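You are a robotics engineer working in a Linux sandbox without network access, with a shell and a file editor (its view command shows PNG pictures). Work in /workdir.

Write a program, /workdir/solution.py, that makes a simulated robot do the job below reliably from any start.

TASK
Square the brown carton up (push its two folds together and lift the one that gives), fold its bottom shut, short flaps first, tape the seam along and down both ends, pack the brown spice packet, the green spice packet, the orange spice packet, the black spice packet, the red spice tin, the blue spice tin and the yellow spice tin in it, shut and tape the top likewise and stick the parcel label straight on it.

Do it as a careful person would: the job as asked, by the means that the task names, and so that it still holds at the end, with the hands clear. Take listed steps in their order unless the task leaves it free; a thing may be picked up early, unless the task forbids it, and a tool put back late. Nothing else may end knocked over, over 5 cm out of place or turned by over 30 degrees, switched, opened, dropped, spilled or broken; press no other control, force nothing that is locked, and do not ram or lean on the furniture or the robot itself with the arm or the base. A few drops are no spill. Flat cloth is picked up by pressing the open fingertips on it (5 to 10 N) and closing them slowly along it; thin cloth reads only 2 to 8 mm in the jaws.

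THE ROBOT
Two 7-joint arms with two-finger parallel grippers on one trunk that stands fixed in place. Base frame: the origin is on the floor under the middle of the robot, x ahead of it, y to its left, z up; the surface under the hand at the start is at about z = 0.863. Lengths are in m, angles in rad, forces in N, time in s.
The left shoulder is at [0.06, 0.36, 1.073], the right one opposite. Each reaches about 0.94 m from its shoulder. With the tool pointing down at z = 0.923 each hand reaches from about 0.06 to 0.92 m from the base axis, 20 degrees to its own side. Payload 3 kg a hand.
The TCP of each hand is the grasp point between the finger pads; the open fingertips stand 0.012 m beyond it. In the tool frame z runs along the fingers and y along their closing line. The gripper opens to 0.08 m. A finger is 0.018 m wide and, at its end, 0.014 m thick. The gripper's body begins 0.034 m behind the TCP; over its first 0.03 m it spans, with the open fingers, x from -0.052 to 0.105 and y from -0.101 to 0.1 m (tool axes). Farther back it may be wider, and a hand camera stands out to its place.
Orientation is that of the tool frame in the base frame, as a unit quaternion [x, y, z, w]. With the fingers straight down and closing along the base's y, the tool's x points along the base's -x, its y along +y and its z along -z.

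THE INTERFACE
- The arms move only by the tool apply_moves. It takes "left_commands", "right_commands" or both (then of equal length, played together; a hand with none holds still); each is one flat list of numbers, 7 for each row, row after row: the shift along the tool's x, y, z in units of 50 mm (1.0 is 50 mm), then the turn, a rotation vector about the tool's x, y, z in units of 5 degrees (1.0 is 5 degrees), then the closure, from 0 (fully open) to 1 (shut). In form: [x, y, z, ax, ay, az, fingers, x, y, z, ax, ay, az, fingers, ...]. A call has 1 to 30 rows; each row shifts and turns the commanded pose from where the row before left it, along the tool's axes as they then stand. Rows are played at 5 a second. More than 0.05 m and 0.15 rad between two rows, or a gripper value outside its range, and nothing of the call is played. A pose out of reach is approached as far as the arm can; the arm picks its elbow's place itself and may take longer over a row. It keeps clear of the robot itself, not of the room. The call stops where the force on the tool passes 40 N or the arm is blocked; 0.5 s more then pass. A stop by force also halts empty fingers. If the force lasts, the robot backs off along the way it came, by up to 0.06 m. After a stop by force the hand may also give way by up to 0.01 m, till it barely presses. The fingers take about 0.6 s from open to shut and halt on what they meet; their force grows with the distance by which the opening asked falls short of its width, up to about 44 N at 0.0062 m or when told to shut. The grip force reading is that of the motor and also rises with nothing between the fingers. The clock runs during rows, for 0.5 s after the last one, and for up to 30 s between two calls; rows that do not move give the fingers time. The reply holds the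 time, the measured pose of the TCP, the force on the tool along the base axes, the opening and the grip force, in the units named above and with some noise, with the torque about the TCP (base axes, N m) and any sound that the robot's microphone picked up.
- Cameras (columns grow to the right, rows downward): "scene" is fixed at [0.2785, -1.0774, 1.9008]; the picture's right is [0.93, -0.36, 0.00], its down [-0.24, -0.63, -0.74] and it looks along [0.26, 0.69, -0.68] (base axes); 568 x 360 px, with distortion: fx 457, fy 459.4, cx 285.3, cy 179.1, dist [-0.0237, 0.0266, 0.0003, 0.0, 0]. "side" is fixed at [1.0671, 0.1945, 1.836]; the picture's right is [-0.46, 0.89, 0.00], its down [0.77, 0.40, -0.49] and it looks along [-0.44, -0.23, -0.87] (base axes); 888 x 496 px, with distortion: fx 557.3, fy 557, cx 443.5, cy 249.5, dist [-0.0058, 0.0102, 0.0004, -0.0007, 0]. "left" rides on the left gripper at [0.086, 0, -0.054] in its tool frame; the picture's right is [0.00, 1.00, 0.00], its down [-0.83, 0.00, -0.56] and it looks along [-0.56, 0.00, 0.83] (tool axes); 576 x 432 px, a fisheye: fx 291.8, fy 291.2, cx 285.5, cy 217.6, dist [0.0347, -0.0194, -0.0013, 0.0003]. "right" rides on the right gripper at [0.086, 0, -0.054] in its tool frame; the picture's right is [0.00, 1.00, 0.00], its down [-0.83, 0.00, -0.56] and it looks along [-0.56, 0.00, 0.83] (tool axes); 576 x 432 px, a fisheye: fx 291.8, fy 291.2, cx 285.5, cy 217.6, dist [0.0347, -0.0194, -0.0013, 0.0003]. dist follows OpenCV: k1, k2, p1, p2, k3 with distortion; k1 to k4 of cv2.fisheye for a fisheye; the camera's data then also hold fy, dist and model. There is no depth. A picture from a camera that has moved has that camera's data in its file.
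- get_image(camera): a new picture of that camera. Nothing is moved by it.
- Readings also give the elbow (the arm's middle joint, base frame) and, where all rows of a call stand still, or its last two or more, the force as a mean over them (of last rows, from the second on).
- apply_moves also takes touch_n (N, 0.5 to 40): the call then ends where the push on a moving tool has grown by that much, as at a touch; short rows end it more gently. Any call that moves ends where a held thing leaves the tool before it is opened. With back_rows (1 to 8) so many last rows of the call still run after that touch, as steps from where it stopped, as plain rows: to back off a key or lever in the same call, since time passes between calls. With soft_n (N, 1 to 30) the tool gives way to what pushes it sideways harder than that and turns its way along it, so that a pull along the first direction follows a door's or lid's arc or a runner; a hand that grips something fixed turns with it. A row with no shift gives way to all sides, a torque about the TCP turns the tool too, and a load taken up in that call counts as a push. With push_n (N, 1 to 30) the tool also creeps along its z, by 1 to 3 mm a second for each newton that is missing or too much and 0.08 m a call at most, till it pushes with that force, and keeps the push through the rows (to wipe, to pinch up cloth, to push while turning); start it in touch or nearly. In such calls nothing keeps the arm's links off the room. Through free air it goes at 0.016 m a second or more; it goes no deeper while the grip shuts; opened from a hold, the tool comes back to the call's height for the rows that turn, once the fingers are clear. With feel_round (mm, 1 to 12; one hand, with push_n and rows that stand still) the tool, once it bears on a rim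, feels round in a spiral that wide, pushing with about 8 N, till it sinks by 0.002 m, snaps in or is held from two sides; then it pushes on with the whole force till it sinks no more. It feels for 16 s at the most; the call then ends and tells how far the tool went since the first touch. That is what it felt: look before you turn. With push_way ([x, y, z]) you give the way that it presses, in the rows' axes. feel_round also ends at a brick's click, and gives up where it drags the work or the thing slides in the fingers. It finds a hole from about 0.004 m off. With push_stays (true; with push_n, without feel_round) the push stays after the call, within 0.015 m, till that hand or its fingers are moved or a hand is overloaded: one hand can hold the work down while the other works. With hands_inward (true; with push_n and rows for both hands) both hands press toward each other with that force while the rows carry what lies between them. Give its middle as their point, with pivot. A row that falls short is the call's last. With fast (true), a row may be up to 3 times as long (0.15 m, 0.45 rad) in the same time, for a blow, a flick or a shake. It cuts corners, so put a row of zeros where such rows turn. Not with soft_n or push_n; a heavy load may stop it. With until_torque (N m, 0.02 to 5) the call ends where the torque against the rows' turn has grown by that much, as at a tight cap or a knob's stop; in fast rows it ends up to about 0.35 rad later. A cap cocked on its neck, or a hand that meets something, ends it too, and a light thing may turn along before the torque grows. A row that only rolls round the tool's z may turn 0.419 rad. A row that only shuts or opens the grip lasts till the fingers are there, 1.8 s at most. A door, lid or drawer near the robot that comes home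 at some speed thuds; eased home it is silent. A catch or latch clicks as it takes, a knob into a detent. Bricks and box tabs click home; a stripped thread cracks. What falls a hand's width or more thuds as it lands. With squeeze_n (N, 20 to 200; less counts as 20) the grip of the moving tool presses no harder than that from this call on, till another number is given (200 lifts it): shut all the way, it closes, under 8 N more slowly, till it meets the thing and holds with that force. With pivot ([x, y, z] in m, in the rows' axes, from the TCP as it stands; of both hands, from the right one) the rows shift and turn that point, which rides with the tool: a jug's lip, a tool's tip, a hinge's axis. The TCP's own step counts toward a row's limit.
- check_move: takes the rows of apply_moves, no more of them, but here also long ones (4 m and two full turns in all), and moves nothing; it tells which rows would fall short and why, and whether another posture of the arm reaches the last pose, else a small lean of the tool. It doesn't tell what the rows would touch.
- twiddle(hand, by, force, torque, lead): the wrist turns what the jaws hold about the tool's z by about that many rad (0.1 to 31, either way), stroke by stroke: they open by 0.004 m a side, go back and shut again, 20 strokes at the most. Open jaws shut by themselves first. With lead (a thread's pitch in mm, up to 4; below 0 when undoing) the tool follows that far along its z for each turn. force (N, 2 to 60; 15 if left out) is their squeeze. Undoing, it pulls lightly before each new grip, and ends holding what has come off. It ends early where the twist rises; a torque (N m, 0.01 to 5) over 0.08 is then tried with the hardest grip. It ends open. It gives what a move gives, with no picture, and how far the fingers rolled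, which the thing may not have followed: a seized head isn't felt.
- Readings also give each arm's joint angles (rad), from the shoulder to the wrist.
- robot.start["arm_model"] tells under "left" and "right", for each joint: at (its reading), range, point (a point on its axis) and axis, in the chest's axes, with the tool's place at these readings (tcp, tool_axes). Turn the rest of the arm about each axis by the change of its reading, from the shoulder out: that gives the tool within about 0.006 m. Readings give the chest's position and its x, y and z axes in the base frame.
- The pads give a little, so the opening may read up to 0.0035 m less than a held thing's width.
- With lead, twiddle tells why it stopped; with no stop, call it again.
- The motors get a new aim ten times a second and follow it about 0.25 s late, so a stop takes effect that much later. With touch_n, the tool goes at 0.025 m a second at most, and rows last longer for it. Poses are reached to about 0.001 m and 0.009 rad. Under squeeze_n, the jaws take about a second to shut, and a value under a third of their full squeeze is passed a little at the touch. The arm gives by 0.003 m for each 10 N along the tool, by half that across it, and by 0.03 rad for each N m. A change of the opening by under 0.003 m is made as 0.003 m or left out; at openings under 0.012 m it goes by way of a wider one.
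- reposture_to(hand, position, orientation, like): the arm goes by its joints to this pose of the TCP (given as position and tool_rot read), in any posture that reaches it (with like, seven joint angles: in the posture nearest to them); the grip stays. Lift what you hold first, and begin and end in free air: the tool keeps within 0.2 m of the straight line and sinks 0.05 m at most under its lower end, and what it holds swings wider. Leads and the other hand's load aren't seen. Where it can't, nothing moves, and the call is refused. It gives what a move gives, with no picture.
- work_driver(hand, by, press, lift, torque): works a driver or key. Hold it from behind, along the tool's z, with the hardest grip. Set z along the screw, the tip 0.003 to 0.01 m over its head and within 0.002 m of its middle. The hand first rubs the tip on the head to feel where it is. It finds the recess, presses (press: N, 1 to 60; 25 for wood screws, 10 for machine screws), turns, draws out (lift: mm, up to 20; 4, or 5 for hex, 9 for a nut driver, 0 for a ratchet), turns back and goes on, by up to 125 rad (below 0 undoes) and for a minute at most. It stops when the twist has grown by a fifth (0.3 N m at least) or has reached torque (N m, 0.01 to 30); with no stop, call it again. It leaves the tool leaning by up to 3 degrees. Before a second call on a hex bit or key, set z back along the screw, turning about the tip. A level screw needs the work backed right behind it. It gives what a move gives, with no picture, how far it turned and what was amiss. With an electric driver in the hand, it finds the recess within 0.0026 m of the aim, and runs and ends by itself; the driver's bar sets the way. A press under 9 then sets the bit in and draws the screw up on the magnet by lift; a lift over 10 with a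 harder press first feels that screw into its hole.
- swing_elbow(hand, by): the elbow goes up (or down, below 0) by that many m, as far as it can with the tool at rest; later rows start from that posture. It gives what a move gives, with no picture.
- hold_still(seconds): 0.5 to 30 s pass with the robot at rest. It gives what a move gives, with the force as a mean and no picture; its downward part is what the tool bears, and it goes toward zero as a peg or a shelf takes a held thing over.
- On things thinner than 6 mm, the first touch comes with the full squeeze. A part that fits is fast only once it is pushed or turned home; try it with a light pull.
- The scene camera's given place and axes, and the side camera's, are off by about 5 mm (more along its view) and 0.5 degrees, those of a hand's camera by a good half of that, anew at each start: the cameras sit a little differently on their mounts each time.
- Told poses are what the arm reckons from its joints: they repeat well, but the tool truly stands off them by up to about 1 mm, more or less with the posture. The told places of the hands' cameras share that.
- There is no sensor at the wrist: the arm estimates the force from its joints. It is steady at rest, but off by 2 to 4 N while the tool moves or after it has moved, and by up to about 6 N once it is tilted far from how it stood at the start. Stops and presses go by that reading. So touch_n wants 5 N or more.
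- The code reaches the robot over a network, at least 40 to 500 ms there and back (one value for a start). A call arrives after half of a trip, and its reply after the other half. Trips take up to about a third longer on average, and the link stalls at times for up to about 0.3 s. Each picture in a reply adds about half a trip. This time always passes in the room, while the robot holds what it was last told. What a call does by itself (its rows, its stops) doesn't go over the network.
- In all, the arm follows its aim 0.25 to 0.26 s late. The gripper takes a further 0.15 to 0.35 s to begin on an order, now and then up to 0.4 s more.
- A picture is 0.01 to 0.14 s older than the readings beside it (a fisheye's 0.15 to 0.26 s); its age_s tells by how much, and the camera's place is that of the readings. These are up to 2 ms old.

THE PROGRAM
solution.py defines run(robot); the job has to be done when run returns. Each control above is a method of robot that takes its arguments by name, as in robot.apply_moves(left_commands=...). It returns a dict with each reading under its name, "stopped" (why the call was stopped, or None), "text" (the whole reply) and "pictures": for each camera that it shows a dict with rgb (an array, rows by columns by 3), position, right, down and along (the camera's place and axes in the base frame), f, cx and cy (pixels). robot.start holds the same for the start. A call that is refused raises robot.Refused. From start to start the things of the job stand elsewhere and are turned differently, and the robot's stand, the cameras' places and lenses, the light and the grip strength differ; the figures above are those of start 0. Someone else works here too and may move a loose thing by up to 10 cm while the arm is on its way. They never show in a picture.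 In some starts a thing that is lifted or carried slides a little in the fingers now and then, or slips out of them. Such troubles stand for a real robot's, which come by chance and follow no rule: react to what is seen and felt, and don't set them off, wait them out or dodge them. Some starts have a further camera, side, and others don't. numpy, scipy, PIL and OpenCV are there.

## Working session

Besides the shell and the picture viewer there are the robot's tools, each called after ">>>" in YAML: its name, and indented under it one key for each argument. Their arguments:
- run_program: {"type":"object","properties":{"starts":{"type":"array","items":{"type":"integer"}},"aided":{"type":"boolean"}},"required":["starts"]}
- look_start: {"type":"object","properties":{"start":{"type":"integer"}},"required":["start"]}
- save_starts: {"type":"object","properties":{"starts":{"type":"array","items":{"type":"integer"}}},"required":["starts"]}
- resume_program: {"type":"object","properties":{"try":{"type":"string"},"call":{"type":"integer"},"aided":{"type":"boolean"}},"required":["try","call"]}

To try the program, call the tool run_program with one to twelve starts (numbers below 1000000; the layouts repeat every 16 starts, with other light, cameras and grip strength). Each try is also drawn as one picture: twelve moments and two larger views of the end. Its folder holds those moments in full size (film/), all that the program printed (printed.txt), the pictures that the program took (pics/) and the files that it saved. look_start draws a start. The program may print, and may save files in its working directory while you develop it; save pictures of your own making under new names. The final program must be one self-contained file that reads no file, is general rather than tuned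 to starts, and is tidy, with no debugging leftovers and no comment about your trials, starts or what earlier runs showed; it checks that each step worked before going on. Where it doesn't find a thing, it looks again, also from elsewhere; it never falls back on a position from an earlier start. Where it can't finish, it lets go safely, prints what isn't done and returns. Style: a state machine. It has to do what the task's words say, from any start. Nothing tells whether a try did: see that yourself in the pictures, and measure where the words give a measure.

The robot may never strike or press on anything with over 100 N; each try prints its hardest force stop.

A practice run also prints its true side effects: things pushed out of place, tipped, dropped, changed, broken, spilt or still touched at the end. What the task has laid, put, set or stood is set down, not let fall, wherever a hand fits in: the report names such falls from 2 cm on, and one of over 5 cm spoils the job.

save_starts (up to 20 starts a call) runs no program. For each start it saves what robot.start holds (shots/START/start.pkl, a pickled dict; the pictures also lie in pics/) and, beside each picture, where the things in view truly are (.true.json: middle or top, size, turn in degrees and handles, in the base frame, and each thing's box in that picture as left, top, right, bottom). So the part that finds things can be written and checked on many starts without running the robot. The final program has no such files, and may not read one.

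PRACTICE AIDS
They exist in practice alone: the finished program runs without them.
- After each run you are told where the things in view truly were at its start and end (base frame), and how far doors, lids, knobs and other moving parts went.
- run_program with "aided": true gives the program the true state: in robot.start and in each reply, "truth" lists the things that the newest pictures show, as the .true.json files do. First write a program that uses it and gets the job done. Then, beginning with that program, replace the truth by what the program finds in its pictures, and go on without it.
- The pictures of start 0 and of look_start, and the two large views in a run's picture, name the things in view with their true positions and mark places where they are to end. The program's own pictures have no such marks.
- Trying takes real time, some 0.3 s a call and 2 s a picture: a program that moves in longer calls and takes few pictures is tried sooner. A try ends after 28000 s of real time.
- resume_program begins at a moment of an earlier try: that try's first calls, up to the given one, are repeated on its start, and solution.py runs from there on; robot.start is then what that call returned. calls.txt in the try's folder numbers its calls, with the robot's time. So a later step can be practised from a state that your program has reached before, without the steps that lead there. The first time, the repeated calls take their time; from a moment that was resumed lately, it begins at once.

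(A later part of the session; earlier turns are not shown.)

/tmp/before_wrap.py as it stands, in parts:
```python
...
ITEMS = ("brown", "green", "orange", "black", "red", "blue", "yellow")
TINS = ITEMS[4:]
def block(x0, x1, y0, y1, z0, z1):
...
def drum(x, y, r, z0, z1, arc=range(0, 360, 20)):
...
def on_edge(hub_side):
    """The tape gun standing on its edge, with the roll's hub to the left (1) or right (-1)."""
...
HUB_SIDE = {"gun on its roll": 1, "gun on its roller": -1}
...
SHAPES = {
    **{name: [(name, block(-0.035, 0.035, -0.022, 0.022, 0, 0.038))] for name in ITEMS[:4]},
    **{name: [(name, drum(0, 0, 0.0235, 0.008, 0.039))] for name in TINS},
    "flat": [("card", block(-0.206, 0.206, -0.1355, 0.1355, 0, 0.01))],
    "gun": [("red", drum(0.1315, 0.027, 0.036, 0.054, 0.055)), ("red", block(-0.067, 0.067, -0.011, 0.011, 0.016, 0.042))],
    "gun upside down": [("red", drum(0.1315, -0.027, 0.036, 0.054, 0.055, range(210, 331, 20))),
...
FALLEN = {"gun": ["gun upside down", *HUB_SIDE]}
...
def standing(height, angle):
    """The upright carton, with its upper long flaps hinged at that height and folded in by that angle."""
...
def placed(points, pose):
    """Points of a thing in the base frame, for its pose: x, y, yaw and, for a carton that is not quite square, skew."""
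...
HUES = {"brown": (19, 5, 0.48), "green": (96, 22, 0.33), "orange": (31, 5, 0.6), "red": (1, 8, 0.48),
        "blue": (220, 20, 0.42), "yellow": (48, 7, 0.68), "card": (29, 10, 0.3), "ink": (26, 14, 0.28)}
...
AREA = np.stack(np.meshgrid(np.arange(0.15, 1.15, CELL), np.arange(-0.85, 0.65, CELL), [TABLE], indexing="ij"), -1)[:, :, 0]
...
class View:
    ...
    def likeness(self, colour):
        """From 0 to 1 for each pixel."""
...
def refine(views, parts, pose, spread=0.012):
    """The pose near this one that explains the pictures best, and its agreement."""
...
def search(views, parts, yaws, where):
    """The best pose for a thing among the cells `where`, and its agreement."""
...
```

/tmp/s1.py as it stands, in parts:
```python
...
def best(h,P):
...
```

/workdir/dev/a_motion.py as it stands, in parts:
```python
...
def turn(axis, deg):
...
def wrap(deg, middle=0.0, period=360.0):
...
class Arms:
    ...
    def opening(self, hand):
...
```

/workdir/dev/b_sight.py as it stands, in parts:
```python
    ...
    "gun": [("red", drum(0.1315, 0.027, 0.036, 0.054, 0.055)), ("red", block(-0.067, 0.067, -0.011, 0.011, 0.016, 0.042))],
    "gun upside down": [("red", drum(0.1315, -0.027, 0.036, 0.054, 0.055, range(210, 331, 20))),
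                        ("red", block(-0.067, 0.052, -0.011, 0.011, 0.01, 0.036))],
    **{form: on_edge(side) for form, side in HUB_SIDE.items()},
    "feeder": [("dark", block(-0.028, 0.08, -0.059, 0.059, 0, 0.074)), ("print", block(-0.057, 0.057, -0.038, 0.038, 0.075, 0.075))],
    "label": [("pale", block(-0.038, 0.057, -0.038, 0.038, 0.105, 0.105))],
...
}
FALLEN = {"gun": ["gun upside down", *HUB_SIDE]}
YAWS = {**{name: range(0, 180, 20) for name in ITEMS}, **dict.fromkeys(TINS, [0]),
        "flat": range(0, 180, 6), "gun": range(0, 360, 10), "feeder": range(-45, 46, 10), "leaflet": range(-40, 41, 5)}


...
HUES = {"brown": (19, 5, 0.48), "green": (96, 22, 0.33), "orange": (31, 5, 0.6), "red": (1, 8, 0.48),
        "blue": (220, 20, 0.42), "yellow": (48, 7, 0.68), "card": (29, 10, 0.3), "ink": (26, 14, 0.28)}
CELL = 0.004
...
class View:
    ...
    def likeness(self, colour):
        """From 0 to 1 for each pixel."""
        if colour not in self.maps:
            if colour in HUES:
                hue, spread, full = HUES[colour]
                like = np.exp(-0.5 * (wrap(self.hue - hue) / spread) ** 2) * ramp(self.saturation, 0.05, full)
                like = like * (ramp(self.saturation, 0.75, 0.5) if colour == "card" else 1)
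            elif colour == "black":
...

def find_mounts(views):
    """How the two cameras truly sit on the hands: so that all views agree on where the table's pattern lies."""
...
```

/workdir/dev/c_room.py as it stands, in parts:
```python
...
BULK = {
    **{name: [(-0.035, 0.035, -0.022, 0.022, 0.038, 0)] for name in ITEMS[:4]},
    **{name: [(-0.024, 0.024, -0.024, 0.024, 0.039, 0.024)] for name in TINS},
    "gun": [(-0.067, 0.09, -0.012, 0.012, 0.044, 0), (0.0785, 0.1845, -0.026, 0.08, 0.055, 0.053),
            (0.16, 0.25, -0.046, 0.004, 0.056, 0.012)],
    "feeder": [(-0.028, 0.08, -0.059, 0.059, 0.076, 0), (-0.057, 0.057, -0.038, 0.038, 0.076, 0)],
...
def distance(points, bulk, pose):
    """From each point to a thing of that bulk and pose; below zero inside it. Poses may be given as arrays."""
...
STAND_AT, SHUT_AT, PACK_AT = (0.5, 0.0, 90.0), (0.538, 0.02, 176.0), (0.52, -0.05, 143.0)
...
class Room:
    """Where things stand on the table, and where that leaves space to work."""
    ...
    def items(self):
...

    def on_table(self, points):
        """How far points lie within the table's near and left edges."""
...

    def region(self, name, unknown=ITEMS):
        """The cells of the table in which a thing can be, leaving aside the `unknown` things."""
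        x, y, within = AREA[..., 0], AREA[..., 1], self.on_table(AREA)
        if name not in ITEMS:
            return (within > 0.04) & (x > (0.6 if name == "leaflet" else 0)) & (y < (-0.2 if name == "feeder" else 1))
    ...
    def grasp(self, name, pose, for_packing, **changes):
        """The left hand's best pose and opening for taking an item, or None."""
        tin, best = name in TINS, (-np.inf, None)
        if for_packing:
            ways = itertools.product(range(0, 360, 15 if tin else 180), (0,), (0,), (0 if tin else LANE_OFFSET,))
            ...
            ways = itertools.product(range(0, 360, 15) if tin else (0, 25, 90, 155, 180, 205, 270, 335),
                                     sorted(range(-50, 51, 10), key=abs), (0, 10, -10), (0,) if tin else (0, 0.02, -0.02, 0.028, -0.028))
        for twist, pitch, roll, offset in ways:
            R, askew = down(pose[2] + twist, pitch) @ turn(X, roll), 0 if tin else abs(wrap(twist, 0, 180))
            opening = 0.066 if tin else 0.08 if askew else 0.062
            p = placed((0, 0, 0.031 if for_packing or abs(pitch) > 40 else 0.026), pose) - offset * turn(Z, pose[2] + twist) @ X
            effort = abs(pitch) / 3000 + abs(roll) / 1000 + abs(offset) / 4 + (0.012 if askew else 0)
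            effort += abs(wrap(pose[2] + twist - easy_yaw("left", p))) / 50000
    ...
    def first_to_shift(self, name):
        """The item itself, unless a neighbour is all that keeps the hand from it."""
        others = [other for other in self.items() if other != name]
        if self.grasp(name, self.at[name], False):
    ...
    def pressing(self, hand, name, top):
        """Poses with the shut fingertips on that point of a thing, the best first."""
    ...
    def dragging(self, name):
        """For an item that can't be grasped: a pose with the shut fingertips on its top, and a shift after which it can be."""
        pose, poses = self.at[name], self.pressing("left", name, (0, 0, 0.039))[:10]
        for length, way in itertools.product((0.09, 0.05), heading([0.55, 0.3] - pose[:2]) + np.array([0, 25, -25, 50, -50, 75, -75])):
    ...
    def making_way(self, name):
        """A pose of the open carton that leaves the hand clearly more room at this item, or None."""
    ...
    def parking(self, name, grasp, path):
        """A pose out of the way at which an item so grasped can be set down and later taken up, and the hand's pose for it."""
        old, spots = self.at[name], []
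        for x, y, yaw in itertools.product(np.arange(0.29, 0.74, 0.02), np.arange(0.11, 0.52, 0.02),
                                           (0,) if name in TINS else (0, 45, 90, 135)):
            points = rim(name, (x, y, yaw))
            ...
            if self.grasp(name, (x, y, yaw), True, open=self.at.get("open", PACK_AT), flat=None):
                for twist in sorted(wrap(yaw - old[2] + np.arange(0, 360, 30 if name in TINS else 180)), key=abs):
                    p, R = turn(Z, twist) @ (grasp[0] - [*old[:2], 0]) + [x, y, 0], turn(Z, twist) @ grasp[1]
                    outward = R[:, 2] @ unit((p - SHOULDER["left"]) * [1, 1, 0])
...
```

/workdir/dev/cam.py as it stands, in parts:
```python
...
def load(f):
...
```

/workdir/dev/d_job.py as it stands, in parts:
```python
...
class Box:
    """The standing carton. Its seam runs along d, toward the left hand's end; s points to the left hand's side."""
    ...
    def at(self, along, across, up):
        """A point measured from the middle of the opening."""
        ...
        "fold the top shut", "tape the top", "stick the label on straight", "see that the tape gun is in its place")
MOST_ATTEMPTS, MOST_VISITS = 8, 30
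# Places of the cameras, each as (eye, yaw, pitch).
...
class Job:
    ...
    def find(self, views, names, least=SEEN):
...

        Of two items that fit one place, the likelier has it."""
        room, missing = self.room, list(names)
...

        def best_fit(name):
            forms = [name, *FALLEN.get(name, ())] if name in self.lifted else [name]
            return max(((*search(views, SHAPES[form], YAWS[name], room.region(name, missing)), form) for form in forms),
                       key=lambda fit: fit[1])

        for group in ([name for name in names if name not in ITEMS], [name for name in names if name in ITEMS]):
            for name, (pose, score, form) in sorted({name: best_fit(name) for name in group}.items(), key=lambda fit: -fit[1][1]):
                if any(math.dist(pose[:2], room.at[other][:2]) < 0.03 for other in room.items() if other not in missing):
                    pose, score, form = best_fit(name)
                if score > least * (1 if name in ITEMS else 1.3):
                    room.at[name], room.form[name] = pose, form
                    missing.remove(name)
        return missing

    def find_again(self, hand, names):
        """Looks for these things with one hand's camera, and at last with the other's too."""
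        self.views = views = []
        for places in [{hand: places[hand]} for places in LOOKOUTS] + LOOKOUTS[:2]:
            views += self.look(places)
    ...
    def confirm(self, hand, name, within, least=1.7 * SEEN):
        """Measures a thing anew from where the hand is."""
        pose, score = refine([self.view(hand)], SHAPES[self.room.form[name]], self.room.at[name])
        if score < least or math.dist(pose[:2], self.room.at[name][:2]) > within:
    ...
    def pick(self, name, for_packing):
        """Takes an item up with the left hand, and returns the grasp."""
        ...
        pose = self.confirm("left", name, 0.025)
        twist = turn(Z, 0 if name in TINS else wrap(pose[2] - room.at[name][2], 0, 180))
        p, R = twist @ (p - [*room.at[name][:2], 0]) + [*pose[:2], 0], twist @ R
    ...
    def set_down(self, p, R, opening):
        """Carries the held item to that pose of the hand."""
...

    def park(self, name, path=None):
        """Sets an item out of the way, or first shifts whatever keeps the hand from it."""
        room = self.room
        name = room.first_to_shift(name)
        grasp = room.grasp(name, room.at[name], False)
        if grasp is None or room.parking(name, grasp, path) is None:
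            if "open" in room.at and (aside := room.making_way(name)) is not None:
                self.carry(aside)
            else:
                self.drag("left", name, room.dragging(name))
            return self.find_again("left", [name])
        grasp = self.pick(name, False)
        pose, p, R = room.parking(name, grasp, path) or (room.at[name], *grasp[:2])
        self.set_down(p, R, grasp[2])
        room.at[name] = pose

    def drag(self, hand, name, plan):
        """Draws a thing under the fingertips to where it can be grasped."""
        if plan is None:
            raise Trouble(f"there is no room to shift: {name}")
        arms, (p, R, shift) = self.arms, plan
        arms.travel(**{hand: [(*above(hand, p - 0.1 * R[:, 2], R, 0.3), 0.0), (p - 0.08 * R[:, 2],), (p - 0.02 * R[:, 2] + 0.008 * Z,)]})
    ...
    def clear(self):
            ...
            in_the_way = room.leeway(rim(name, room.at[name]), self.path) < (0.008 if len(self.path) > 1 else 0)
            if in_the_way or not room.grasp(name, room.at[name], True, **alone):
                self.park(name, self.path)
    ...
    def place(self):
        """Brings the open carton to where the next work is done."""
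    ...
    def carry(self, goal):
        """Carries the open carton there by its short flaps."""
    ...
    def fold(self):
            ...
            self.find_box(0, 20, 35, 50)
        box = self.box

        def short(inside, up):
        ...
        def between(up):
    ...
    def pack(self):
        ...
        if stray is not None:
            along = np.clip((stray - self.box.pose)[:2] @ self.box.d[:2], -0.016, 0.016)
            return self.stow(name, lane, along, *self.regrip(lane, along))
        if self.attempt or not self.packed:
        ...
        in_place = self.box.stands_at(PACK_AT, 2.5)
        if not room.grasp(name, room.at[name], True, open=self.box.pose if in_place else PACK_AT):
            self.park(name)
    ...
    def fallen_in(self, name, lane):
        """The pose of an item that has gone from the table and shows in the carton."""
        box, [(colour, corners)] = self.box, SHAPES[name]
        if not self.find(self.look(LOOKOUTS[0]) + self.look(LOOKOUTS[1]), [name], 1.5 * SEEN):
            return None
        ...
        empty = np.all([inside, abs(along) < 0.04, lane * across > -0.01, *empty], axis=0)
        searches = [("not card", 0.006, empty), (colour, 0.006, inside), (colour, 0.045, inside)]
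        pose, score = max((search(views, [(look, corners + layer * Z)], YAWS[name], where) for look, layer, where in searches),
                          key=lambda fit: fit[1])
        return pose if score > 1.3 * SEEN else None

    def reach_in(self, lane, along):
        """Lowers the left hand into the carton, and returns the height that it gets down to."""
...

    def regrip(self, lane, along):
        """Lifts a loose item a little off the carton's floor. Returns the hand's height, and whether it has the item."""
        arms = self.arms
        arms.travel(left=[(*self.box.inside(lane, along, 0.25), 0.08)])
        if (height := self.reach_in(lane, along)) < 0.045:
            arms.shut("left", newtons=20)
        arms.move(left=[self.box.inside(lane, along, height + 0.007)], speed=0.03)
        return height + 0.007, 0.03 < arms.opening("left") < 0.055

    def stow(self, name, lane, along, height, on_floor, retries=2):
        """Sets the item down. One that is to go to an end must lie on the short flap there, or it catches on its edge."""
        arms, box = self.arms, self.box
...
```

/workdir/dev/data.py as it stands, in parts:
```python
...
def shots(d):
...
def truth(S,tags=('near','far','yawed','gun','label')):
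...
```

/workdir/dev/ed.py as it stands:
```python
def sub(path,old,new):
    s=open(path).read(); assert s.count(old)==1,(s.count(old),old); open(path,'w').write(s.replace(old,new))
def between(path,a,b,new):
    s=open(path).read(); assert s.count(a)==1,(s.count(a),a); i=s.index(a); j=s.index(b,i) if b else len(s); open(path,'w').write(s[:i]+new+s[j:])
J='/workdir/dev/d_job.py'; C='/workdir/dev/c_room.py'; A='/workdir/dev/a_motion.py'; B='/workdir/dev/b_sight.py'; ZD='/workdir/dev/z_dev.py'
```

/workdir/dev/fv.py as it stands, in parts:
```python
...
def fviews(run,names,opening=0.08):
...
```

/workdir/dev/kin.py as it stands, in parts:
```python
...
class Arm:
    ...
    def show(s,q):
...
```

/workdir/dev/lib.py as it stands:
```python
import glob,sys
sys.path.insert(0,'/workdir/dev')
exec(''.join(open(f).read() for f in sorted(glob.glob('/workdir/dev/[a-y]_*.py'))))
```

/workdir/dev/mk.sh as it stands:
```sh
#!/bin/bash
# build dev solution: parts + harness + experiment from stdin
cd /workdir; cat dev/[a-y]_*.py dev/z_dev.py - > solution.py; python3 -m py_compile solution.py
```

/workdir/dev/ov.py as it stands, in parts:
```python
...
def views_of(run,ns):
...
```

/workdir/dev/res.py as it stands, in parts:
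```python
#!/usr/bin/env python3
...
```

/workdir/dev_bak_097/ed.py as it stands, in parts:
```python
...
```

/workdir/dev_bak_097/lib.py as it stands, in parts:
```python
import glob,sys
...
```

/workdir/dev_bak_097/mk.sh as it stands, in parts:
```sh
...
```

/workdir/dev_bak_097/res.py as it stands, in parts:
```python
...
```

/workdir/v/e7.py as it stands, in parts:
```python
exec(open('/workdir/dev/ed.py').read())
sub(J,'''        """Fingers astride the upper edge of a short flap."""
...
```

View /workdir/v/m.png

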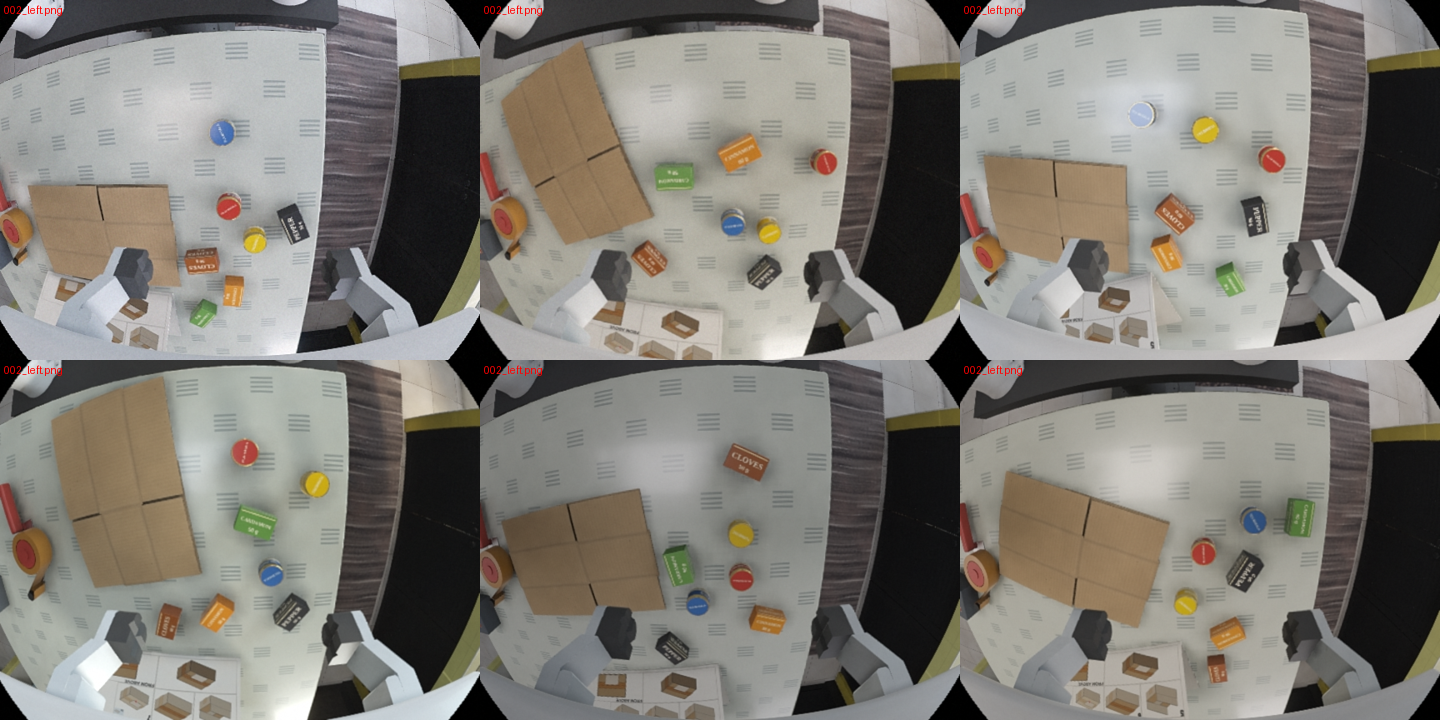

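```bash
cd /workdir; rm -rf dev_bak_107; cp -r dev dev_bak_107; cat > /tmp/e.py <<'E'
exec(open('/workdir/dev/ed.py').read())
# --- sight
between(B,'    "gun upside down": [("red", drum(0.1315, -0.027','    "feeder": [("dark"','')
sub(B,'''FALLEN = {"gun": ["gun upside down", *HUB_SIDE]}
YAWS = {**{name: range(0, 180, 20) for name in ITEMS}, **dict.fromkeys(TINS, [0]),
        "flat": range(0, 180, 6), "gun": range(0, 360, 10), "feeder": range(-45, 46, 10), "leaflet": range(-40, 41, 5)}
''','''YAWS = {**dict.fromkeys([*ITEMS, "on its side"], range(0, 180, 20)), **dict.fromkeys(TINS, [0]),
        "flat": range(0, 180, 6), "gun": range(0, 360, 10), "feeder": range(-45, 46, 10), "leaflet": range(-40, 41, 5)}
# How much higher than usual an item lies that has fallen onto another.
RAISED = {"leaning": 0.02, "stacked": 0.039}


def forms(name):
    """The ways in which a thing may lie after a fall, each with its shape. The usual way has the thing's own name."""
    ways = {name: SHAPES[name]}
    if name == "gun":
        ways["gun upside down"] = [("red", drum(0.1315, -0.027, 0.036, 0.054, 0.055, range(210, 331, 20))),
                                   ("red", block(-0.067, 0.052, -0.011, 0.011, 0.01, 0.036))]
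        ways.update({form: on_edge(side) for form, side in HUB_SIDE.items()})
    if name in ITEMS:
        ways.update({form: [(name, SHAPES[name][0][1] + rise * Z)] for form, rise in RAISED.items()})
    if name in TINS:
        ways["upside down"] = [("brass", drum(0, 0, 0.0235, 0.038, 0.039))]
        ways["on its side"] = [((name, "brass"), drum(0, 0.024, 0.0235, -0.019, 0.019)[:, [0, 2, 1]])]
    elif name in ITEMS:
        ways["on its end"] = [(name, block(-0.022, 0.022, -0.019, 0.019, 0, 0.07))]
    return ways
''')
sub(B,'''"yellow": (48, 7, 0.68), "card": (29, 10, 0.3), "ink": (26, 14, 0.28)}''','''"yellow": (48, 7, 0.68), "brass": (42, 6, 0.3), "card": (29, 10, 0.3), "ink": (26, 14, 0.28)}''')
sub(B,'''        """From 0 to 1 for each pixel."""
        if colour not in self.maps:
            if colour in HUES:''','''        """From 0 to 1 for each pixel. Several colours stand for a pattern of them."""
        if colour not in self.maps:
            if isinstance(colour, tuple):
                like = cv2.morphologyEx(np.max([self.likeness(one) for one in colour], axis=0), cv2.MORPH_CLOSE, np.ones((7, 7)))
            elif colour in HUES:''')
sub(B,'''if colour == "card" else 1)''','''if colour in ("card", "brass") else 1)''')
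# --- room
sub(C,'''    def on_table(self, points):''','''    def is_round(self, name):
        return name in TINS and self.form[name] != "on its side"

    def rise(self, name):
        """How much higher than usual an item's top is."""
        return {**RAISED, "on its end": 0.032}.get(self.form[name], 0)

    def astray(self):
        """An item that lies on another or stands on its end, if there is one."""
        return next(filter(self.rise, self.items()), None)

    def is_covered(self, name):
        return name in self.items() and any(self.form[other] in RAISED and math.dist(self.at[other][:2], self.at[name][:2]) < 0.055
                                            for other in self.items() if other != name)

    def on_table(self, points):''')
sub(C,'''    def region(self, name, unknown=ITEMS):
        """The cells of the table in which a thing can be, leaving aside the `unknown` things."""
        x, y, within = AREA[..., 0], AREA[..., 1], self.on_table(AREA)
''','''    def region(self, name, form, unknown):
        """The cells of the table in which a thing can lie that way, leaving aside the `unknown` things."""
        x, y, within = AREA[..., 0], AREA[..., 1], self.on_table(AREA)
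        if form in RAISED:
            return np.any([distance(AREA, BULK[other], self.at[other]) < 0.02 for other in self.items() if other != name], axis=0)
''')
sub(C,'''        tin, best = name in TINS, (-np.inf, None)
''','''        tin, best = self.is_round(name), (-np.inf, None)
''')
sub(C,'''sorted(range(-50, 51, 10), key=abs), (0, 10, -10), (0,) if tin else (0, 0.02, -0.02, 0.028, -0.028))''',
      '''sorted(range(-50, 51, 10), key=abs), (0, 10, -10),
                                     (0,) if name in TINS or self.form[name] == "on its end" else (0, 0.02, -0.02, 0.028, -0.028))''')
sub(C,'''            p = placed((0, 0, 0.031 if for_packing or abs(pitch) > 40 else 0.026), pose) - offset * turn(Z, pose[2] + twist) @ X
''','''            height = self.rise(name) + (0.031 if for_packing or abs(pitch) > 40 else 0.026)
            p = placed((0, 0, height), pose) - offset * turn(Z, pose[2] + twist) @ X
''')
sub(C,'''        """The item itself, unless a neighbour is all that keeps the hand from it."""
        others''','''        """The item itself, unless one is astray or a neighbour is all that keeps the hand from it."""
        name = self.astray() or name
        others''')
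sub(C,'''        """For an item that can't be grasped: a pose with the shut fingertips on its top, and a shift after which it can be."""
        pose, poses = self.at[name], self.pressing("left", name, (0, 0, 0.039))[:10]''',
'''        """A pose with the shut fingertips on an item's top, and a shift after which it can be grasped."""
        pose, poses = self.at[name], self.pressing("left", name, (0, 0, 0.039 + self.rise(name)))[:10]''')
sub(C,'''        old, spots = self.at[name], []
''','''        old, drop, spots = self.at[name], RAISED.get(self.form[name], 0), []
''')
sub(C,'''(0,) if name in TINS else (0, 45, 90, 135)):''','''(0,) if self.is_round(name) else (0, 45, 90, 135)):''')
sub(C,'''np.arange(0, 360, 30 if name in TINS else 180)), key=abs):
                    p, R = turn(Z, twist) @ (grasp[0] - [*old[:2], 0]) + [x, y, 0], turn(Z, twist) @ grasp[1]''',
'''np.arange(0, 360, 30 if self.is_round(name) else 180)), key=abs):
                    p, R = turn(Z, twist) @ (grasp[0] - [*old[:2], drop]) + [x, y, 0], turn(Z, twist) @ grasp[1]''')
# --- job
sub(J,'MOST_ATTEMPTS, MOST_VISITS = 8, 30','MOST_ATTEMPTS, MOST_VISITS = 12, 36')
sub(J,'''        Of two items that fit one place, the likelier has it."""''','''        Of two items that fit one place, the likelier has it. One that another has fallen onto need not show."""''')
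sub(J,'''            forms = [name, *FALLEN.get(name, ())] if name in self.lifted else [name]
            return max(((*search(views, SHAPES[form], YAWS[name], room.region(name, missing)), form) for form in forms),
                       key=lambda fit: fit[1])
''','''            fits = [(*search(views, parts, YAWS.get(form, YAWS[name]), where), form) for form, parts in forms(name).items()
                    if (form == name or name in self.lifted) and np.any(where := room.region(name, form, missing))]
            return max(fits, key=lambda fit: fit[1] * (1 if fit[2] == name or name not in ITEMS else 0.85))
''')
sub(J,'''                    missing.remove(name)
        return missing
''','''                    missing.remove(name)
        return [name for name in missing if not room.is_covered(name)]
''')
sub(J,'SHAPES[self.room.form[name]], self.room.at[name])','forms(name)[self.room.form[name]], self.room.at[name])')
sub(J,'''twist = turn(Z, 0 if name in TINS else wrap(''','''twist = turn(Z, 0 if room.is_round(name) else wrap(''')
between(J,'    def park(self, name, path=None):','    def drag(self','''    def park(self, name, path=None):
        """Sets an item out of the way, or first shifts whatever keeps the hand from it. One on its end is drawn over."""
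        room = self.room
        name = room.first_to_shift(name)
        grasp = room.grasp(name, room.at[name], False)
        if room.form[name] == "on its end" and (plan := room.dragging(name)):
            self.drag("left", name, plan)
        elif grasp and room.parking(name, grasp, path):
            grasp = self.pick(name, False)
            pose, p, R = room.parking(name, grasp, path) or (room.at[name], *grasp[:2])
            self.set_down(p, R, grasp[2])
            room.at[name] = pose
            if not room.rise(name):
                return
        elif "open" in room.at and (aside := room.making_way(name)) is not None:
            self.carry(aside)
        else:
            self.drag("left", name, room.dragging(name))
        self.find_again("left", [name])

''')
sub(J,'''            if in_the_way or not room.grasp(name''','''            if room.astray() or in_the_way or not room.grasp(name''')
sub(J,'''        if not room.grasp(name, room.at[name], True, open=self.box.pose''','''        if room.astray() or not room.grasp(name, room.at[name], True, open=self.box.pose''')
E
python3 /tmp/e.py; grep -n 'FALLEN\|SHAPES\[.*form\|\.region(' dev/*.py; grep -n "gun" dev/d_job.py | head -60
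```

```text
dev/b_sight.py:58:        ways.update({form: [(name, SHAPES[name][0][1] + rise * Z)] for form, rise in RAISED.items()})
dev/d_job.py:212:                    if (form == name or name in self.lifted) and np.any(where := room.region(name, form, missing))]
51:        """The hand that has the gun's roller there, with the handle leading by `lean`."""
56:    def gun_aside(self, along, height):
57:        """The hand on the right of the carton, that high over the table, with the gun on its edge and level."""
111:        "fold the top shut", "tape the top", "stick the label on straight", "see that the tape gun is in its place")
123:# The tape gun is heavy, so it travels low, by way of this place over the bare table.
137:        self.path = self.tube = self.box = self.gun_home = self.put_back = None
272:                room.at["flat"], self.gun_home = slotted_end(views, room.at["flat"]), room.at["gun"]
543:        """Tapes the seam with the gun, puts the gun back and looks whether the tape is whole."""
546:        self.bring_gun(self.room.gun_stand(self.gun_home), self.room.can_take_gun)
551:            self.take_gun()
553:            self.return_gun()
583:    def gun_grasp(self, back=0.0):
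584:        pose = self.room.at["gun"]
587:    def bring_gun(self, goal, fits=lambda pose: True):
588:        """Sees to it that the tape gun lies near that pose, the right way up."""
591:            self.find_again("right", ["gun"])
592:            pose, form = room.at["gun"], room.form["gun"]
593:            wanted = goal if form == "gun" else room.righting_place()
595:            if form in HUB_SIDE and (steps := room.gun_tipping(pose)):
596:                self.tip_gun(steps)
597:            elif form == "gun upside down" and there:
598:                self.turn_gun_over()
599:            elif form == "gun" and there and fits(pose):
601:            elif steps := room.gun_slide(wanted):
602:                self.slide_gun(steps)
605:                self.drag("right", "gun", room.gun_dragging())
606:        raise Trouble("can't get the tape gun to its place")
608:    def grip_gun(self, p, R, opening, newtons):
613:            raise Trouble("the hand met something on its way to the tape gun")
617:    def slide_gun(self, steps):
618:        """Shifts the gun by the top of its handle, with the hand's body high enough to pass over the label's feeder."""
619:        self.grip_gun(*steps[0], 0.05, 200)
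623:    def tip_gun(self, steps):
624:        """Leans the gun past its balance, and draws the open fingers out from under it."""
626:        self.grip_gun(*steps[0], 0.08, 20)
631:    def turn_gun_over(self):
632:        """Lets the gun hang from the end of its handle, and lays it down to the other side."""
633:        arms, pose = self.arms, self.room.at["gun"]
634:        p, (x, y, _) = placed((-0.047, 0, 0.022), pose), gun_in_the_open(0)
639:        self.grip_gun(p, down(pose[2] + 180), 0.05, 20)
652:    def take_gun(self):
653:        """Grips the handle with one finger up against the roll, which braces the gun in the jaws."""
654:        arms, (p, R) = self.arms, self.gun_grasp(0.015)
656:        self.room.at["gun"] = self.confirm("right", "gun", 0.02)
657:        p, R = self.gun_grasp(0.015)
660:        self.confirm("right", "gun", 0.008)
662:            raise Trouble("the hand met something on its way to the tape gun")
663:        p, R = self.gun_grasp(-0.005)
667:            raise Trouble("the tape gun is not in the fingers")
668:        arms.loaded, self.put_back = ("right",), self.return_gun
669:        self.lifted.add("gun")
682:        arms.heard, grip = "", arms.last["right_grip_force"]  # In a weak grip the gun yields, so it is pressed on deeper.
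713:        arms.travel(right=[box.roller(0.15, 0.08, 70), box.gun_aside(0.08, 0.22 + box.height / 3), box.gun_aside(0.06, 0.165)])
715:    def return_gun(self):
716:        arms, (p, R) = self.arms, self.gun_grasp()
722:            arms.travel(right=[self.box.gun_aside(0.05, 0.35)])
727:        arms.move(right=[(None, None, 0.04)] * 3 + [self.gun_grasp(0.012), (p + 0.1 * Z,), (p + 0.3 * Z,)])
937:        """Slides the tape gun back to its own place, if it had to be shifted."""
938:        self.bring_gun(self.gun_home)
939:        self.done.add("see that the tape gun is in its place")
```

```bash
cd /workdir; cat > dev/x_arrange.txt <<'E'
def tipover(j,name,yaws,offset,z):
    A,room=j.arms,j.room; pose=room.at[name]; best=None
    for yaw in yaws:
        d=turn(Z,yaw)@X; p=placed((0,0,0.031),pose)-offset*d; R=down(yaw,50); q=placed((0,0,z),pose); Q=down(yaw,-25)
        s=min(room.space_for(p,R,0.066,**{name:None}),room.space_for(q,Q,0.066,**{name:None})+0.01,0.02)-abs(wrap(yaw-easy_yaw('left',p)))/30000
        if best is None or s>best[0]: best=(s,yaw,p,R,q,Q)
    s,yaw,p,R,q,Q=best; log('tip',name,yaw,round(s,3))
    A.travel(left=[(*above('left',p-0.1*R[:,2],R,0.25),0.066),(p-0.08*R[:,2],),(p-0.04*R[:,2],)]); A.trim('left'); A.move(left=[(p,)],touch_n=8); A.shut('left',newtons=20)
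    A.move(left=[(p+0.1*Z,),(q+0.06*Z,Q),(q+0.02*Z,)],speed=0.08); A.move(left=[(q,)],touch_n=8)
    A.move(left=[(None,None,0.07)]*4+[(q-0.08*Q[:,2],),above('left',q-0.08*Q[:,2],Q,0.3)]); A.unwind('left')
def onto(j,name,other,along):
    A,room=j.arms,j.room; p,R,o=j.pick(name,False); old=room.at[name]; d=turn(Z,old[2])@X
    q=p-[*old[:2],0]+[*room.at[other][:2],0.04]+along*d
    A.travel(left=[above('left',*A.aim['left'],0.16),above('left',q,R,0.16),(q+0.02*Z,)]); A.move(left=[(q,)],touch_n=8); A.loaded=()
    A.move(left=[(None,None,0.075)]*4+[(q-0.08*R[:,2],),above('left',q-0.08*R[:,2],R,0.3)])
E
(cat dev/x_arrange.txt; cat <<'E'
def run(robot):
    j,r=dev(robot,until='clear'); at=j.room.at
    tipover(j,'red',range(-150,60,15),0,0.034)
    tipover(j,'yellow',range(-140,60,40),0,0.034)
    tipover(j,'green',at['green'][2]+np.array([0,180,-180]),0.028,0.071)
    onto(j,'orange','blue',0.032)
    onto(j,'brown','black',0.005)
    j.lifted|=set(ITEMS); r.tag='look'
    for places in LOOKOUTS: j.look(places)
    log('@',r.n); log([(t['name'],t['centre'],t.get('yaw'),t.get('tilt')) for t in r.truth.values() if 'spice' in t['name']])
E
) | dev/mk.sh; mv dev/x_arrange.txt dev/arrange.txt
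```

```text
(no output)
```

>>> run_program:
  starts: [89]
  aided: true

```text
start 89: the program ran to its end; ended at 159 s after 64 calls; force stops 0; side effects: spice packet was let fall 2 cm into its place; picture: runs/108_start89/film.png
truly, at the start (base frame, m): brown carton middle [0.523, 0.017, 0.865], turned -170.0 degrees; spice packet middle [0.733, 0.089, 0.882], turned 162.0 degrees; brown carton inside top [0.516, 0.061, 0.951], turned -170.0 degrees; spice packet middle [0.501, 0.277, 0.882], turned 72.0 degrees; spice packet middle [0.704, 0.201, 0.882], turned 146.0 degrees; spice packet middle [0.704, 0.364, 0.882], turned 146.0 degrees; spice tin middle [0.374, 0.256, 0.882], turned 169.0 degrees; spice tin middle [0.604, 0.312, 0.882], turned -57.0 degrees; spice tin middle [0.426, 0.387, 0.882], turned -28.0 degrees; parcel label middle [0.679, -0.554, 0.938], turned -94.0 degrees; brown carton left top flap middle [0.573, -0.066, 0.872], turned to 0.0 degrees (shut 90.0, open 0.0); brown carton front top flap middle [0.539, -0.075, 0.865], turned to 0.0 degrees (shut 90.0, open 0.0); brown carton left wall middle [0.558, 0.023, 0.872], turned to 2.0 degrees (shut 90.0, open 0.0); brown carton left bottom flap middle [0.543, 0.112, 0.872], turned to 0.0 degrees (shut 90.0, open 0.0); brown carton back top flap middle [0.372, -0.104, 0.875], turned to 0.0 degrees (shut 90.0, open 0.0); brown carton front bottom flap middle [0.507, 0.109, 0.865], turned to 0.0 degrees (shut 90.0, open 0.0)
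truly, at the end (base frame, m): brown carton middle [0.523, 0.017, 0.865], turned -170.0 degrees; spice packet middle [0.697, 0.364, 0.92], turned 162.0 degrees; brown carton inside top [0.516, 0.061, 0.951], turned -170.0 degrees; spice packet middle [0.501, 0.28, 0.898], turned 73.0 degrees; spice packet middle [0.553, 0.355, 0.898], turned 139.0 degrees; spice packet middle [0.704, 0.364, 0.882], turned 146.0 degrees; spice tin middle [0.373, 0.274, 0.887], turned -180.0 degrees; spice tin middle [0.604, 0.312, 0.882], turned -57.0 degrees; spice tin middle [0.42, 0.384, 0.887], turned 30.0 degrees; parcel label middle [0.679, -0.554, 0.938], turned -94.0 degrees; label feeder middle [0.705, -0.556, 0.9], turned -94.0 degrees; red tape gun middle [0.531, -0.282, 0.892], turned 17.0 degrees; carton leaflet middle [0.946, 0.042, 0.996], turned -91.0 degrees
truly, parts that move: brown carton left top flap turns from 90 (shut) to 0 (open) degrees: 0 at the start, 0 to 0 on the way, 0 at the end; brown carton front top flap turns from 90 (shut) to 0 (open) degrees: 0 at the start, 0 to 0 on the way, 0 at the end; brown carton left wall turns from 90 (shut) to 0 (open) degrees: 2 at the start, 2 to 2 on the way, 2 at the end; brown carton left bottom flap turns from 90 (shut) to 0 (open) degrees: 0 at the start, 0 to 0 on the way, 0 at the end; brown carton back top flap turns from 90 (shut) to 0 (open) degrees: 0 at the start, 0 to 0 on the way, 0 at the end; brown carton front bottom flap turns from 90 (shut) to 0 (open) degrees: 0 at the start, 0 to 0 on the way, 0 at the end; brown carton back bottom flap turns from 90 (shut) to 0 (open) degrees: 0 at the start, 0 to 0 on the way, 0 at the end; brown carton right top flap turns from 90 (shut) to 0 (open) degrees: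 -0 at the start, -0 to -0 on the way, -0 at the end
```

```bash
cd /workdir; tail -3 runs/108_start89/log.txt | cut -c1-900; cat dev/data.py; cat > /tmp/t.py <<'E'
exec(open('/workdir/dev/ov.py').read())
import time
d=run_dir('108'); S=[s for s in data.shots(d) if s['tag']=='look']; print([(s['n'],s['hand']) for s in S])
st=pickle.load(open(d+'/states.pkl','rb'))[-1]
L=[s['n'] for s in S if s['hand']=='left']
room=Room(); room.at,room.form,room.corner=dict(st['at']),dict(st['form']),st['corner']
for k in (2,4):
    V=views_of('108',L[:k]); print(k,'views')
    for name in ITEMS:
        t=time.time(); o=[]
        for form,parts in forms(name).items():
            w=room.region(name,form,ITEMS); p,s=search(V,parts,YAWS.get(form,YAWS[name]),w); o.append('%s(%.3f,%.3f,%.0f)%.2f'%(form[-4:],*p,s))
        print(' ',*o,'%.1fs'%(time.time()-t))
sheet([draw(v) for v in V],2)
E
python3 /tmp/t.py
```

```text
#64 img right C(0.523,0.017,0.865) y-170 t0
@ 64
[('spice packet', [0.704, 0.364, 0.882], 146.0, 0), ('spice tin', [0.42, 0.384, 0.887], 30.0, 90)]
import pickle,glob,os,numpy as np
from PIL import Image
def shots(d):
    S=pickle.load(open(d+'/shots.pkl','rb'))
    F=sorted((f for f in glob.glob(d+'/pics/*.png') if not os.path.basename(f).startswith('000_')),key=lambda f:int(os.path.basename(f).split('_')[0]))
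    F=F[len(F)-len(S):] if len(F)>=len(S) else F
    for s,f in zip(S,F):
        assert f.endswith(s['hand']+'.png'),(f,s['hand'])
        s['file']=f
    return S
def pic(s): return dict(s['pic'],rgb=np.array(Image.open(s['file']).convert('RGB')))
RUNS=[os.path.dirname(f) for f in sorted(glob.glob('/workdir/runs/04[346]_*/shots.pkl'))]
def truth(S,tags=('near','far','yawed','gun','label')):
    T={}
    for s in S:
        if s['tag'] not in tags: break
        for t in s['truth'] or []:
            if 'centre' in t:
                k=T.setdefault(t['name'],[])
                if not any(np.linalg.norm(np.subtract(t['centre'],u['centre']))<0.004 for u in k): k.append(t)
    return T
[(54, 'left'), (55, 'right'), (57, 'left'), (58, 'right'), (60, 'left'), (61, 'right'), (63, 'left'), (64, 'right')]
2 views
  rown(0.708,0.381,-18)0.24 ning(0.700,0.372,161)0.40 cked(0.695,0.363,162)0.55  end(0.711,0.365,165)0.28 1.7s
  reen(0.514,0.280,164)0.26 ning(0.431,0.356,120)0.02 cked(0.411,0.388,111)0.01  end(0.499,0.280,164)0.51 2.2s
  ange(0.554,0.354,44)0.16 ning(0.706,0.388,161)0.08 cked(0.703,0.380,161)0.08  end(0.552,0.354,48)0.35 2.8s
  lack(0.691,0.356,105)0.13 ning(0.543,0.321,160)0.11 cked(0.531,0.321,-14)0.10  end(0.217,-0.237,175)0.19 3.4s
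  red(0.371,0.262,33)0.18 ning(0.683,0.370,-4)0.03 cked(0.674,0.367,10)0.03 down(0.424,0.379,5)0.36 side(0.373,0.274,1)0.53 2.1s
  blue(0.604,0.311,11)0.43 ning(0.341,0.228,17)0.00 cked(0.556,0.300,31)0.01 down(0.424,0.379,5)0.36 side(0.420,0.383,29)0.41 1.7s
  llow(0.423,0.375,-1)0.31 ning(0.380,0.274,-17)0.04 cked(0.376,0.270,-1)0.04 down(0.424,0.379,5)0.36 side(0.420,0.383,28)0.48 2.0s
4 views
  rown(0.719,0.373,-20)0.17 ning(0.700,0.367,-20)0.27 cked(0.696,0.364,161)0.50  end(0.711,0.363,161)0.26 2.9s
  reen(0.494,0.266,72)0.26 ning(0.433,0.358,124)0.01 cked(0.420,0.398,86)0.01  end(0.500,0.281,163)0.62 4.0s
  ange(0.545,0.351,37)0.20 ning(0.701,0.368,156)0.05 cked(0.565,0.344,137)0.17  end(0.552,0.355,48)0.45 5.1s
  lack(0.194,-0.289,92)0.00 ning(0.546,0.321,-14)0.07 cked(0.587,0.308,126)0.06  end(0.217,-0.237,175)0.19 6.2s
  red(0.374,0.280,78)0.17 ning(0.683,0.371,6)0.05 cked(0.676,0.367,-28)0.04 down(0.424,0.379,6)0.29 side(0.373,0.274,0)0.54 4.3s
  blue(0.604,0.312,19)0.40 ning(0.533,0.300,17)0.00 cked(0.534,0.303,-14)0.00 down(0.424,0.379,6)0.29 side(0.420,0.384,30)0.44 3.3s
  llow(0.424,0.375,35)0.28 ning(0.386,0.277,51)0.05 cked(0.380,0.238,14)0.02 down(0.424,0.379,6)0.29 side(0.420,0.384,30)0.48 3.3s
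```

View /workdir/v/m.png

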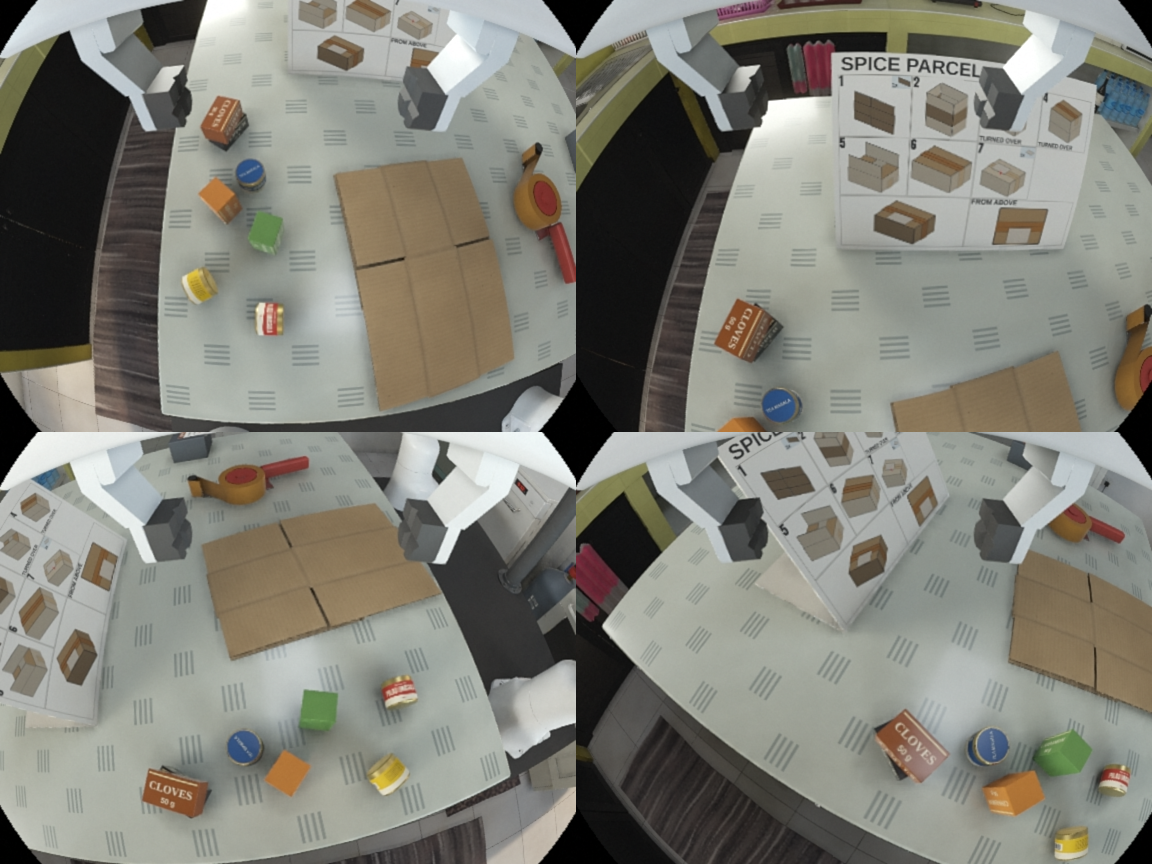

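```bash
cd /workdir; cat > /tmp/e.py <<'E'
exec(open('/workdir/dev/ed.py').read())
sub(B,'''def find_mounts(views):''','''def likeliest(views, name, ways):
    """The pose, agreement and form of the best of these ways to lie, each as (form, shape, cells). An odd one has to fit better."""
    fits = [(*search(views, parts, YAWS.get(form, YAWS[name]), where), form) for form, parts, where in ways if np.any(where)]
    return max(((pose, score - 0.08 * (name in ITEMS and form != name), form) for pose, score, form in fits), key=lambda fit: fit[1])


def find_mounts(views):''')
between(J,'        def best_fit(name):','    def find_again','''        def best_fit(name):
            return likeliest(views, name, [(form, parts, room.region(name, form, missing)) for form, parts in forms(name).items()
                                           if form == name or name in self.lifted])

        for group in ([name for name in names if name not in ITEMS], [name for name in names if name in ITEMS]):
            for name, (pose, score, form) in sorted({name: best_fit(name) for name in group}.items(), key=lambda fit: -fit[1][1]):
                known = [other for other in room.items() if other not in missing]
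                if room.is_under(name, known):
                    missing.remove(name)
                    continue
                if any(math.dist(pose[:2], room.at[other][:2]) < 0.03 for other in known):
                    pose, score, form = best_fit(name)
                if score > least * (1 if name in ITEMS else 1.3):
                    room.at[name], room.form[name] = pose, form
                    missing.remove(name)
        return missing

''')
between(C,'    def is_covered(self','    def on_table','''    def is_under(self, name, others):
        """Whether one of the other items has fallen onto this one's place."""
        return name in self.items() and any(self.form[other] in RAISED and math.dist(self.at[other][:2], self.at[name][:2]) < 0.055
                                            for other in others)

''')
sub(J,'''            along = np.clip((stray - self.box.pose)[:2] @ self.box.d[:2], -0.016, 0.016)
''','''            along, across = (placed((0, 0, 0), stray) - self.box.at(0, 0, 0)) @ np.column_stack([self.box.d, self.box.s])
            lane, along = -lane if lane * across < -0.012 else lane, np.clip(along, -0.016, 0.016)
''')
sub(J,'''        box, [(colour, corners)] = self.box, SHAPES[name]
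''','''        box = self.box
''')
between(J,'        searches = [("not card"','        return pose if score > 1.3','''        ways = [(form, [(colour, corners + layer * Z)], inside) for form, [(colour, corners)] in forms(name).items()
                for layer in (0.006, 0.045) if form not in RAISED]
        pose, score, _ = likeliest(views, name, [(name, [("not card", SHAPES[name][0][1] + 0.006 * Z)], empty), *ways])
''')
between(J,'    def regrip(self','    def stow(','''    def regrip(self, lane, along):
        """Lifts a loose item in the carton a little. Returns the hand's height, and whether it has taken the item off the floor."""
        arms = self.arms
        arms.travel(left=[(*self.box.inside(lane, along, 0.25), 0.08)])
        if (height := self.reach_in(lane, along)) > 0.045:
            arms.move(left=[self.box.inside(lane, along, height + 0.004)], speed=0.03)
        arms.shut("left", newtons=20)
        arms.move(left=[self.box.inside(lane, along, height + 0.007)], speed=0.03)
        return height + 0.007, height < 0.045 and 0.03 < arms.opening("left") < 0.055

''')
E
python3 /tmp/e.py; cat > /tmp/t.py <<'E'
exec(open('/workdir/dev/fv.py').read())
V=fviews('107_start87',['510_left','512_left'])
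pose,s=refine(fviews('107_start87',['504_left','514_left','505_right']),standing(0.103,0),np.array(PACK_AT),0.03); print(pose,s); box=Box(pose,0.103)
along, across = (AREA - box.at(0, 0, 0)) @ box.d, (AREA - box.at(0, 0, 0)) @ box.s
inside = (abs(along) < 0.1) & (abs(across) < 0.07)
for name in ITEMS:
    o=[]
    for form,[(colour,corners)] in forms(name).items():
        if form in RAISED: continue
        for layer in (0.006,0.045):
            p,s=search(V,[(colour,corners+layer*Z)],YAWS.get(form,YAWS[name]),inside); o.append('%s%d(%.0f,%.0f)%.2f'%(form[-4:],layer>0.01,*(1e3*(p-pose)[:2]@np.c_[box.d[:2],box.s[:2]]),s))
    print(*o)
E
python3 /tmp/t.py
```

```text
[ 5.17066871e-01 -5.26648895e-02  1.42138012e+02] 0.48055610060691833
rown0(49,42)0.21 rown1(-65,50)0.13  end0(-67,59)0.12  end1(-58,47)0.10
reen0(96,42)0.34 reen1(70,38)0.16  end0(75,30)0.16  end1(61,43)0.13
ange0(-37,-22)0.09 ange1(85,-17)0.08  end0(36,53)0.17  end1(17,41)0.11
lack0(-26,64)0.14 lack1(-19,45)0.15  end0(93,65)0.13  end1(-56,33)0.11
red0(-90,-23)0.24 red1(-91,-24)0.24 down0(84,-14)0.03 down1(-90,-15)0.09 side0(-93,-26)0.25 side1(-69,-14)0.15
blue0(-15,41)0.00 blue1(7,44)0.00 down0(84,-14)0.03 down1(-90,-15)0.09 side0(78,-9)0.03 side1(95,-10)0.05
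llow0(54,20)0.01 llow1(77,30)0.01 down0(84,-14)0.03 down1(-90,-15)0.09 side0(-58,-44)0.03 side1(52,-14)0.03
```

```bash
cd /workdir; python3 -c "
import pickle; print([(s['n'],s['state']) for s in pickle.load(open('runs/108_start89/states.pkl','rb'))])"; tail -2 runs/108_start89/calls.txt; (OFF=52 dev/res.py 108 12; cat <<'E'
def run(robot):
    def hook(j,r): j.attempt=1; j.lifted|=set(ITEMS)
    dev(robot,SAVED,hook=hook)
E
) | dev/mk.sh
```

```text
[(0, 'survey'), (9, 'clear')]
63 158.4 s get_image
64 158.8 s get_imageTraceback (most recent call last):
  File "/workdir/dev/res.py", line 5, in <module>
    S=[s for s in pickle.load(open(d+'/states.pkl','rb')) if s['n']==int(sys.argv[2])][-1]
      ~~~~~~~~~~~~~~~~~~~~~~~~~~~~~~~~~~~~~~~~~~~~~~~~~~~~~~~~~~~~~~~~~~~~~~~~~~~~~~~~^^^^
IndexError: list index out of range
```

```bash
cd /workdir; (OFF=55 dev/res.py 108 9; cat <<'E'
def run(robot):
    def hook(j,r): j.attempt=1; j.lifted|=set(ITEMS)
    dev(robot,SAVED,hook=hook)
E
) | dev/mk.sh; cat dev/lc.sh
```

```text
#!/bin/bash
# compact log: lc.sh RUN FROM TO
d=$(ls -d /workdir/runs/$1* | head -1)
awk -v a=${2:-0} -v b=${3:-99999} '/^#/{n=substr($1,2)+0} n>=a&&n<=b&&!/ img /' $d/log.txt | sed 's/ [a-z]*=[-0-9.]*//g; s/ t90//; s/hand out of reach, approached as far as the arm can//; s/(the readings are from after the stop); the commanded pose is now the measured one//; s/\([0-9]\.[0-9]\{3\}\)[0-9]\([,)]\)/\1\2/g; s/  */ /g' | { [ -n "$C" ] && cat || sed 's/C([^)]*) y[-0-9]*//'; } | cut -c1-${W:-230}
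```

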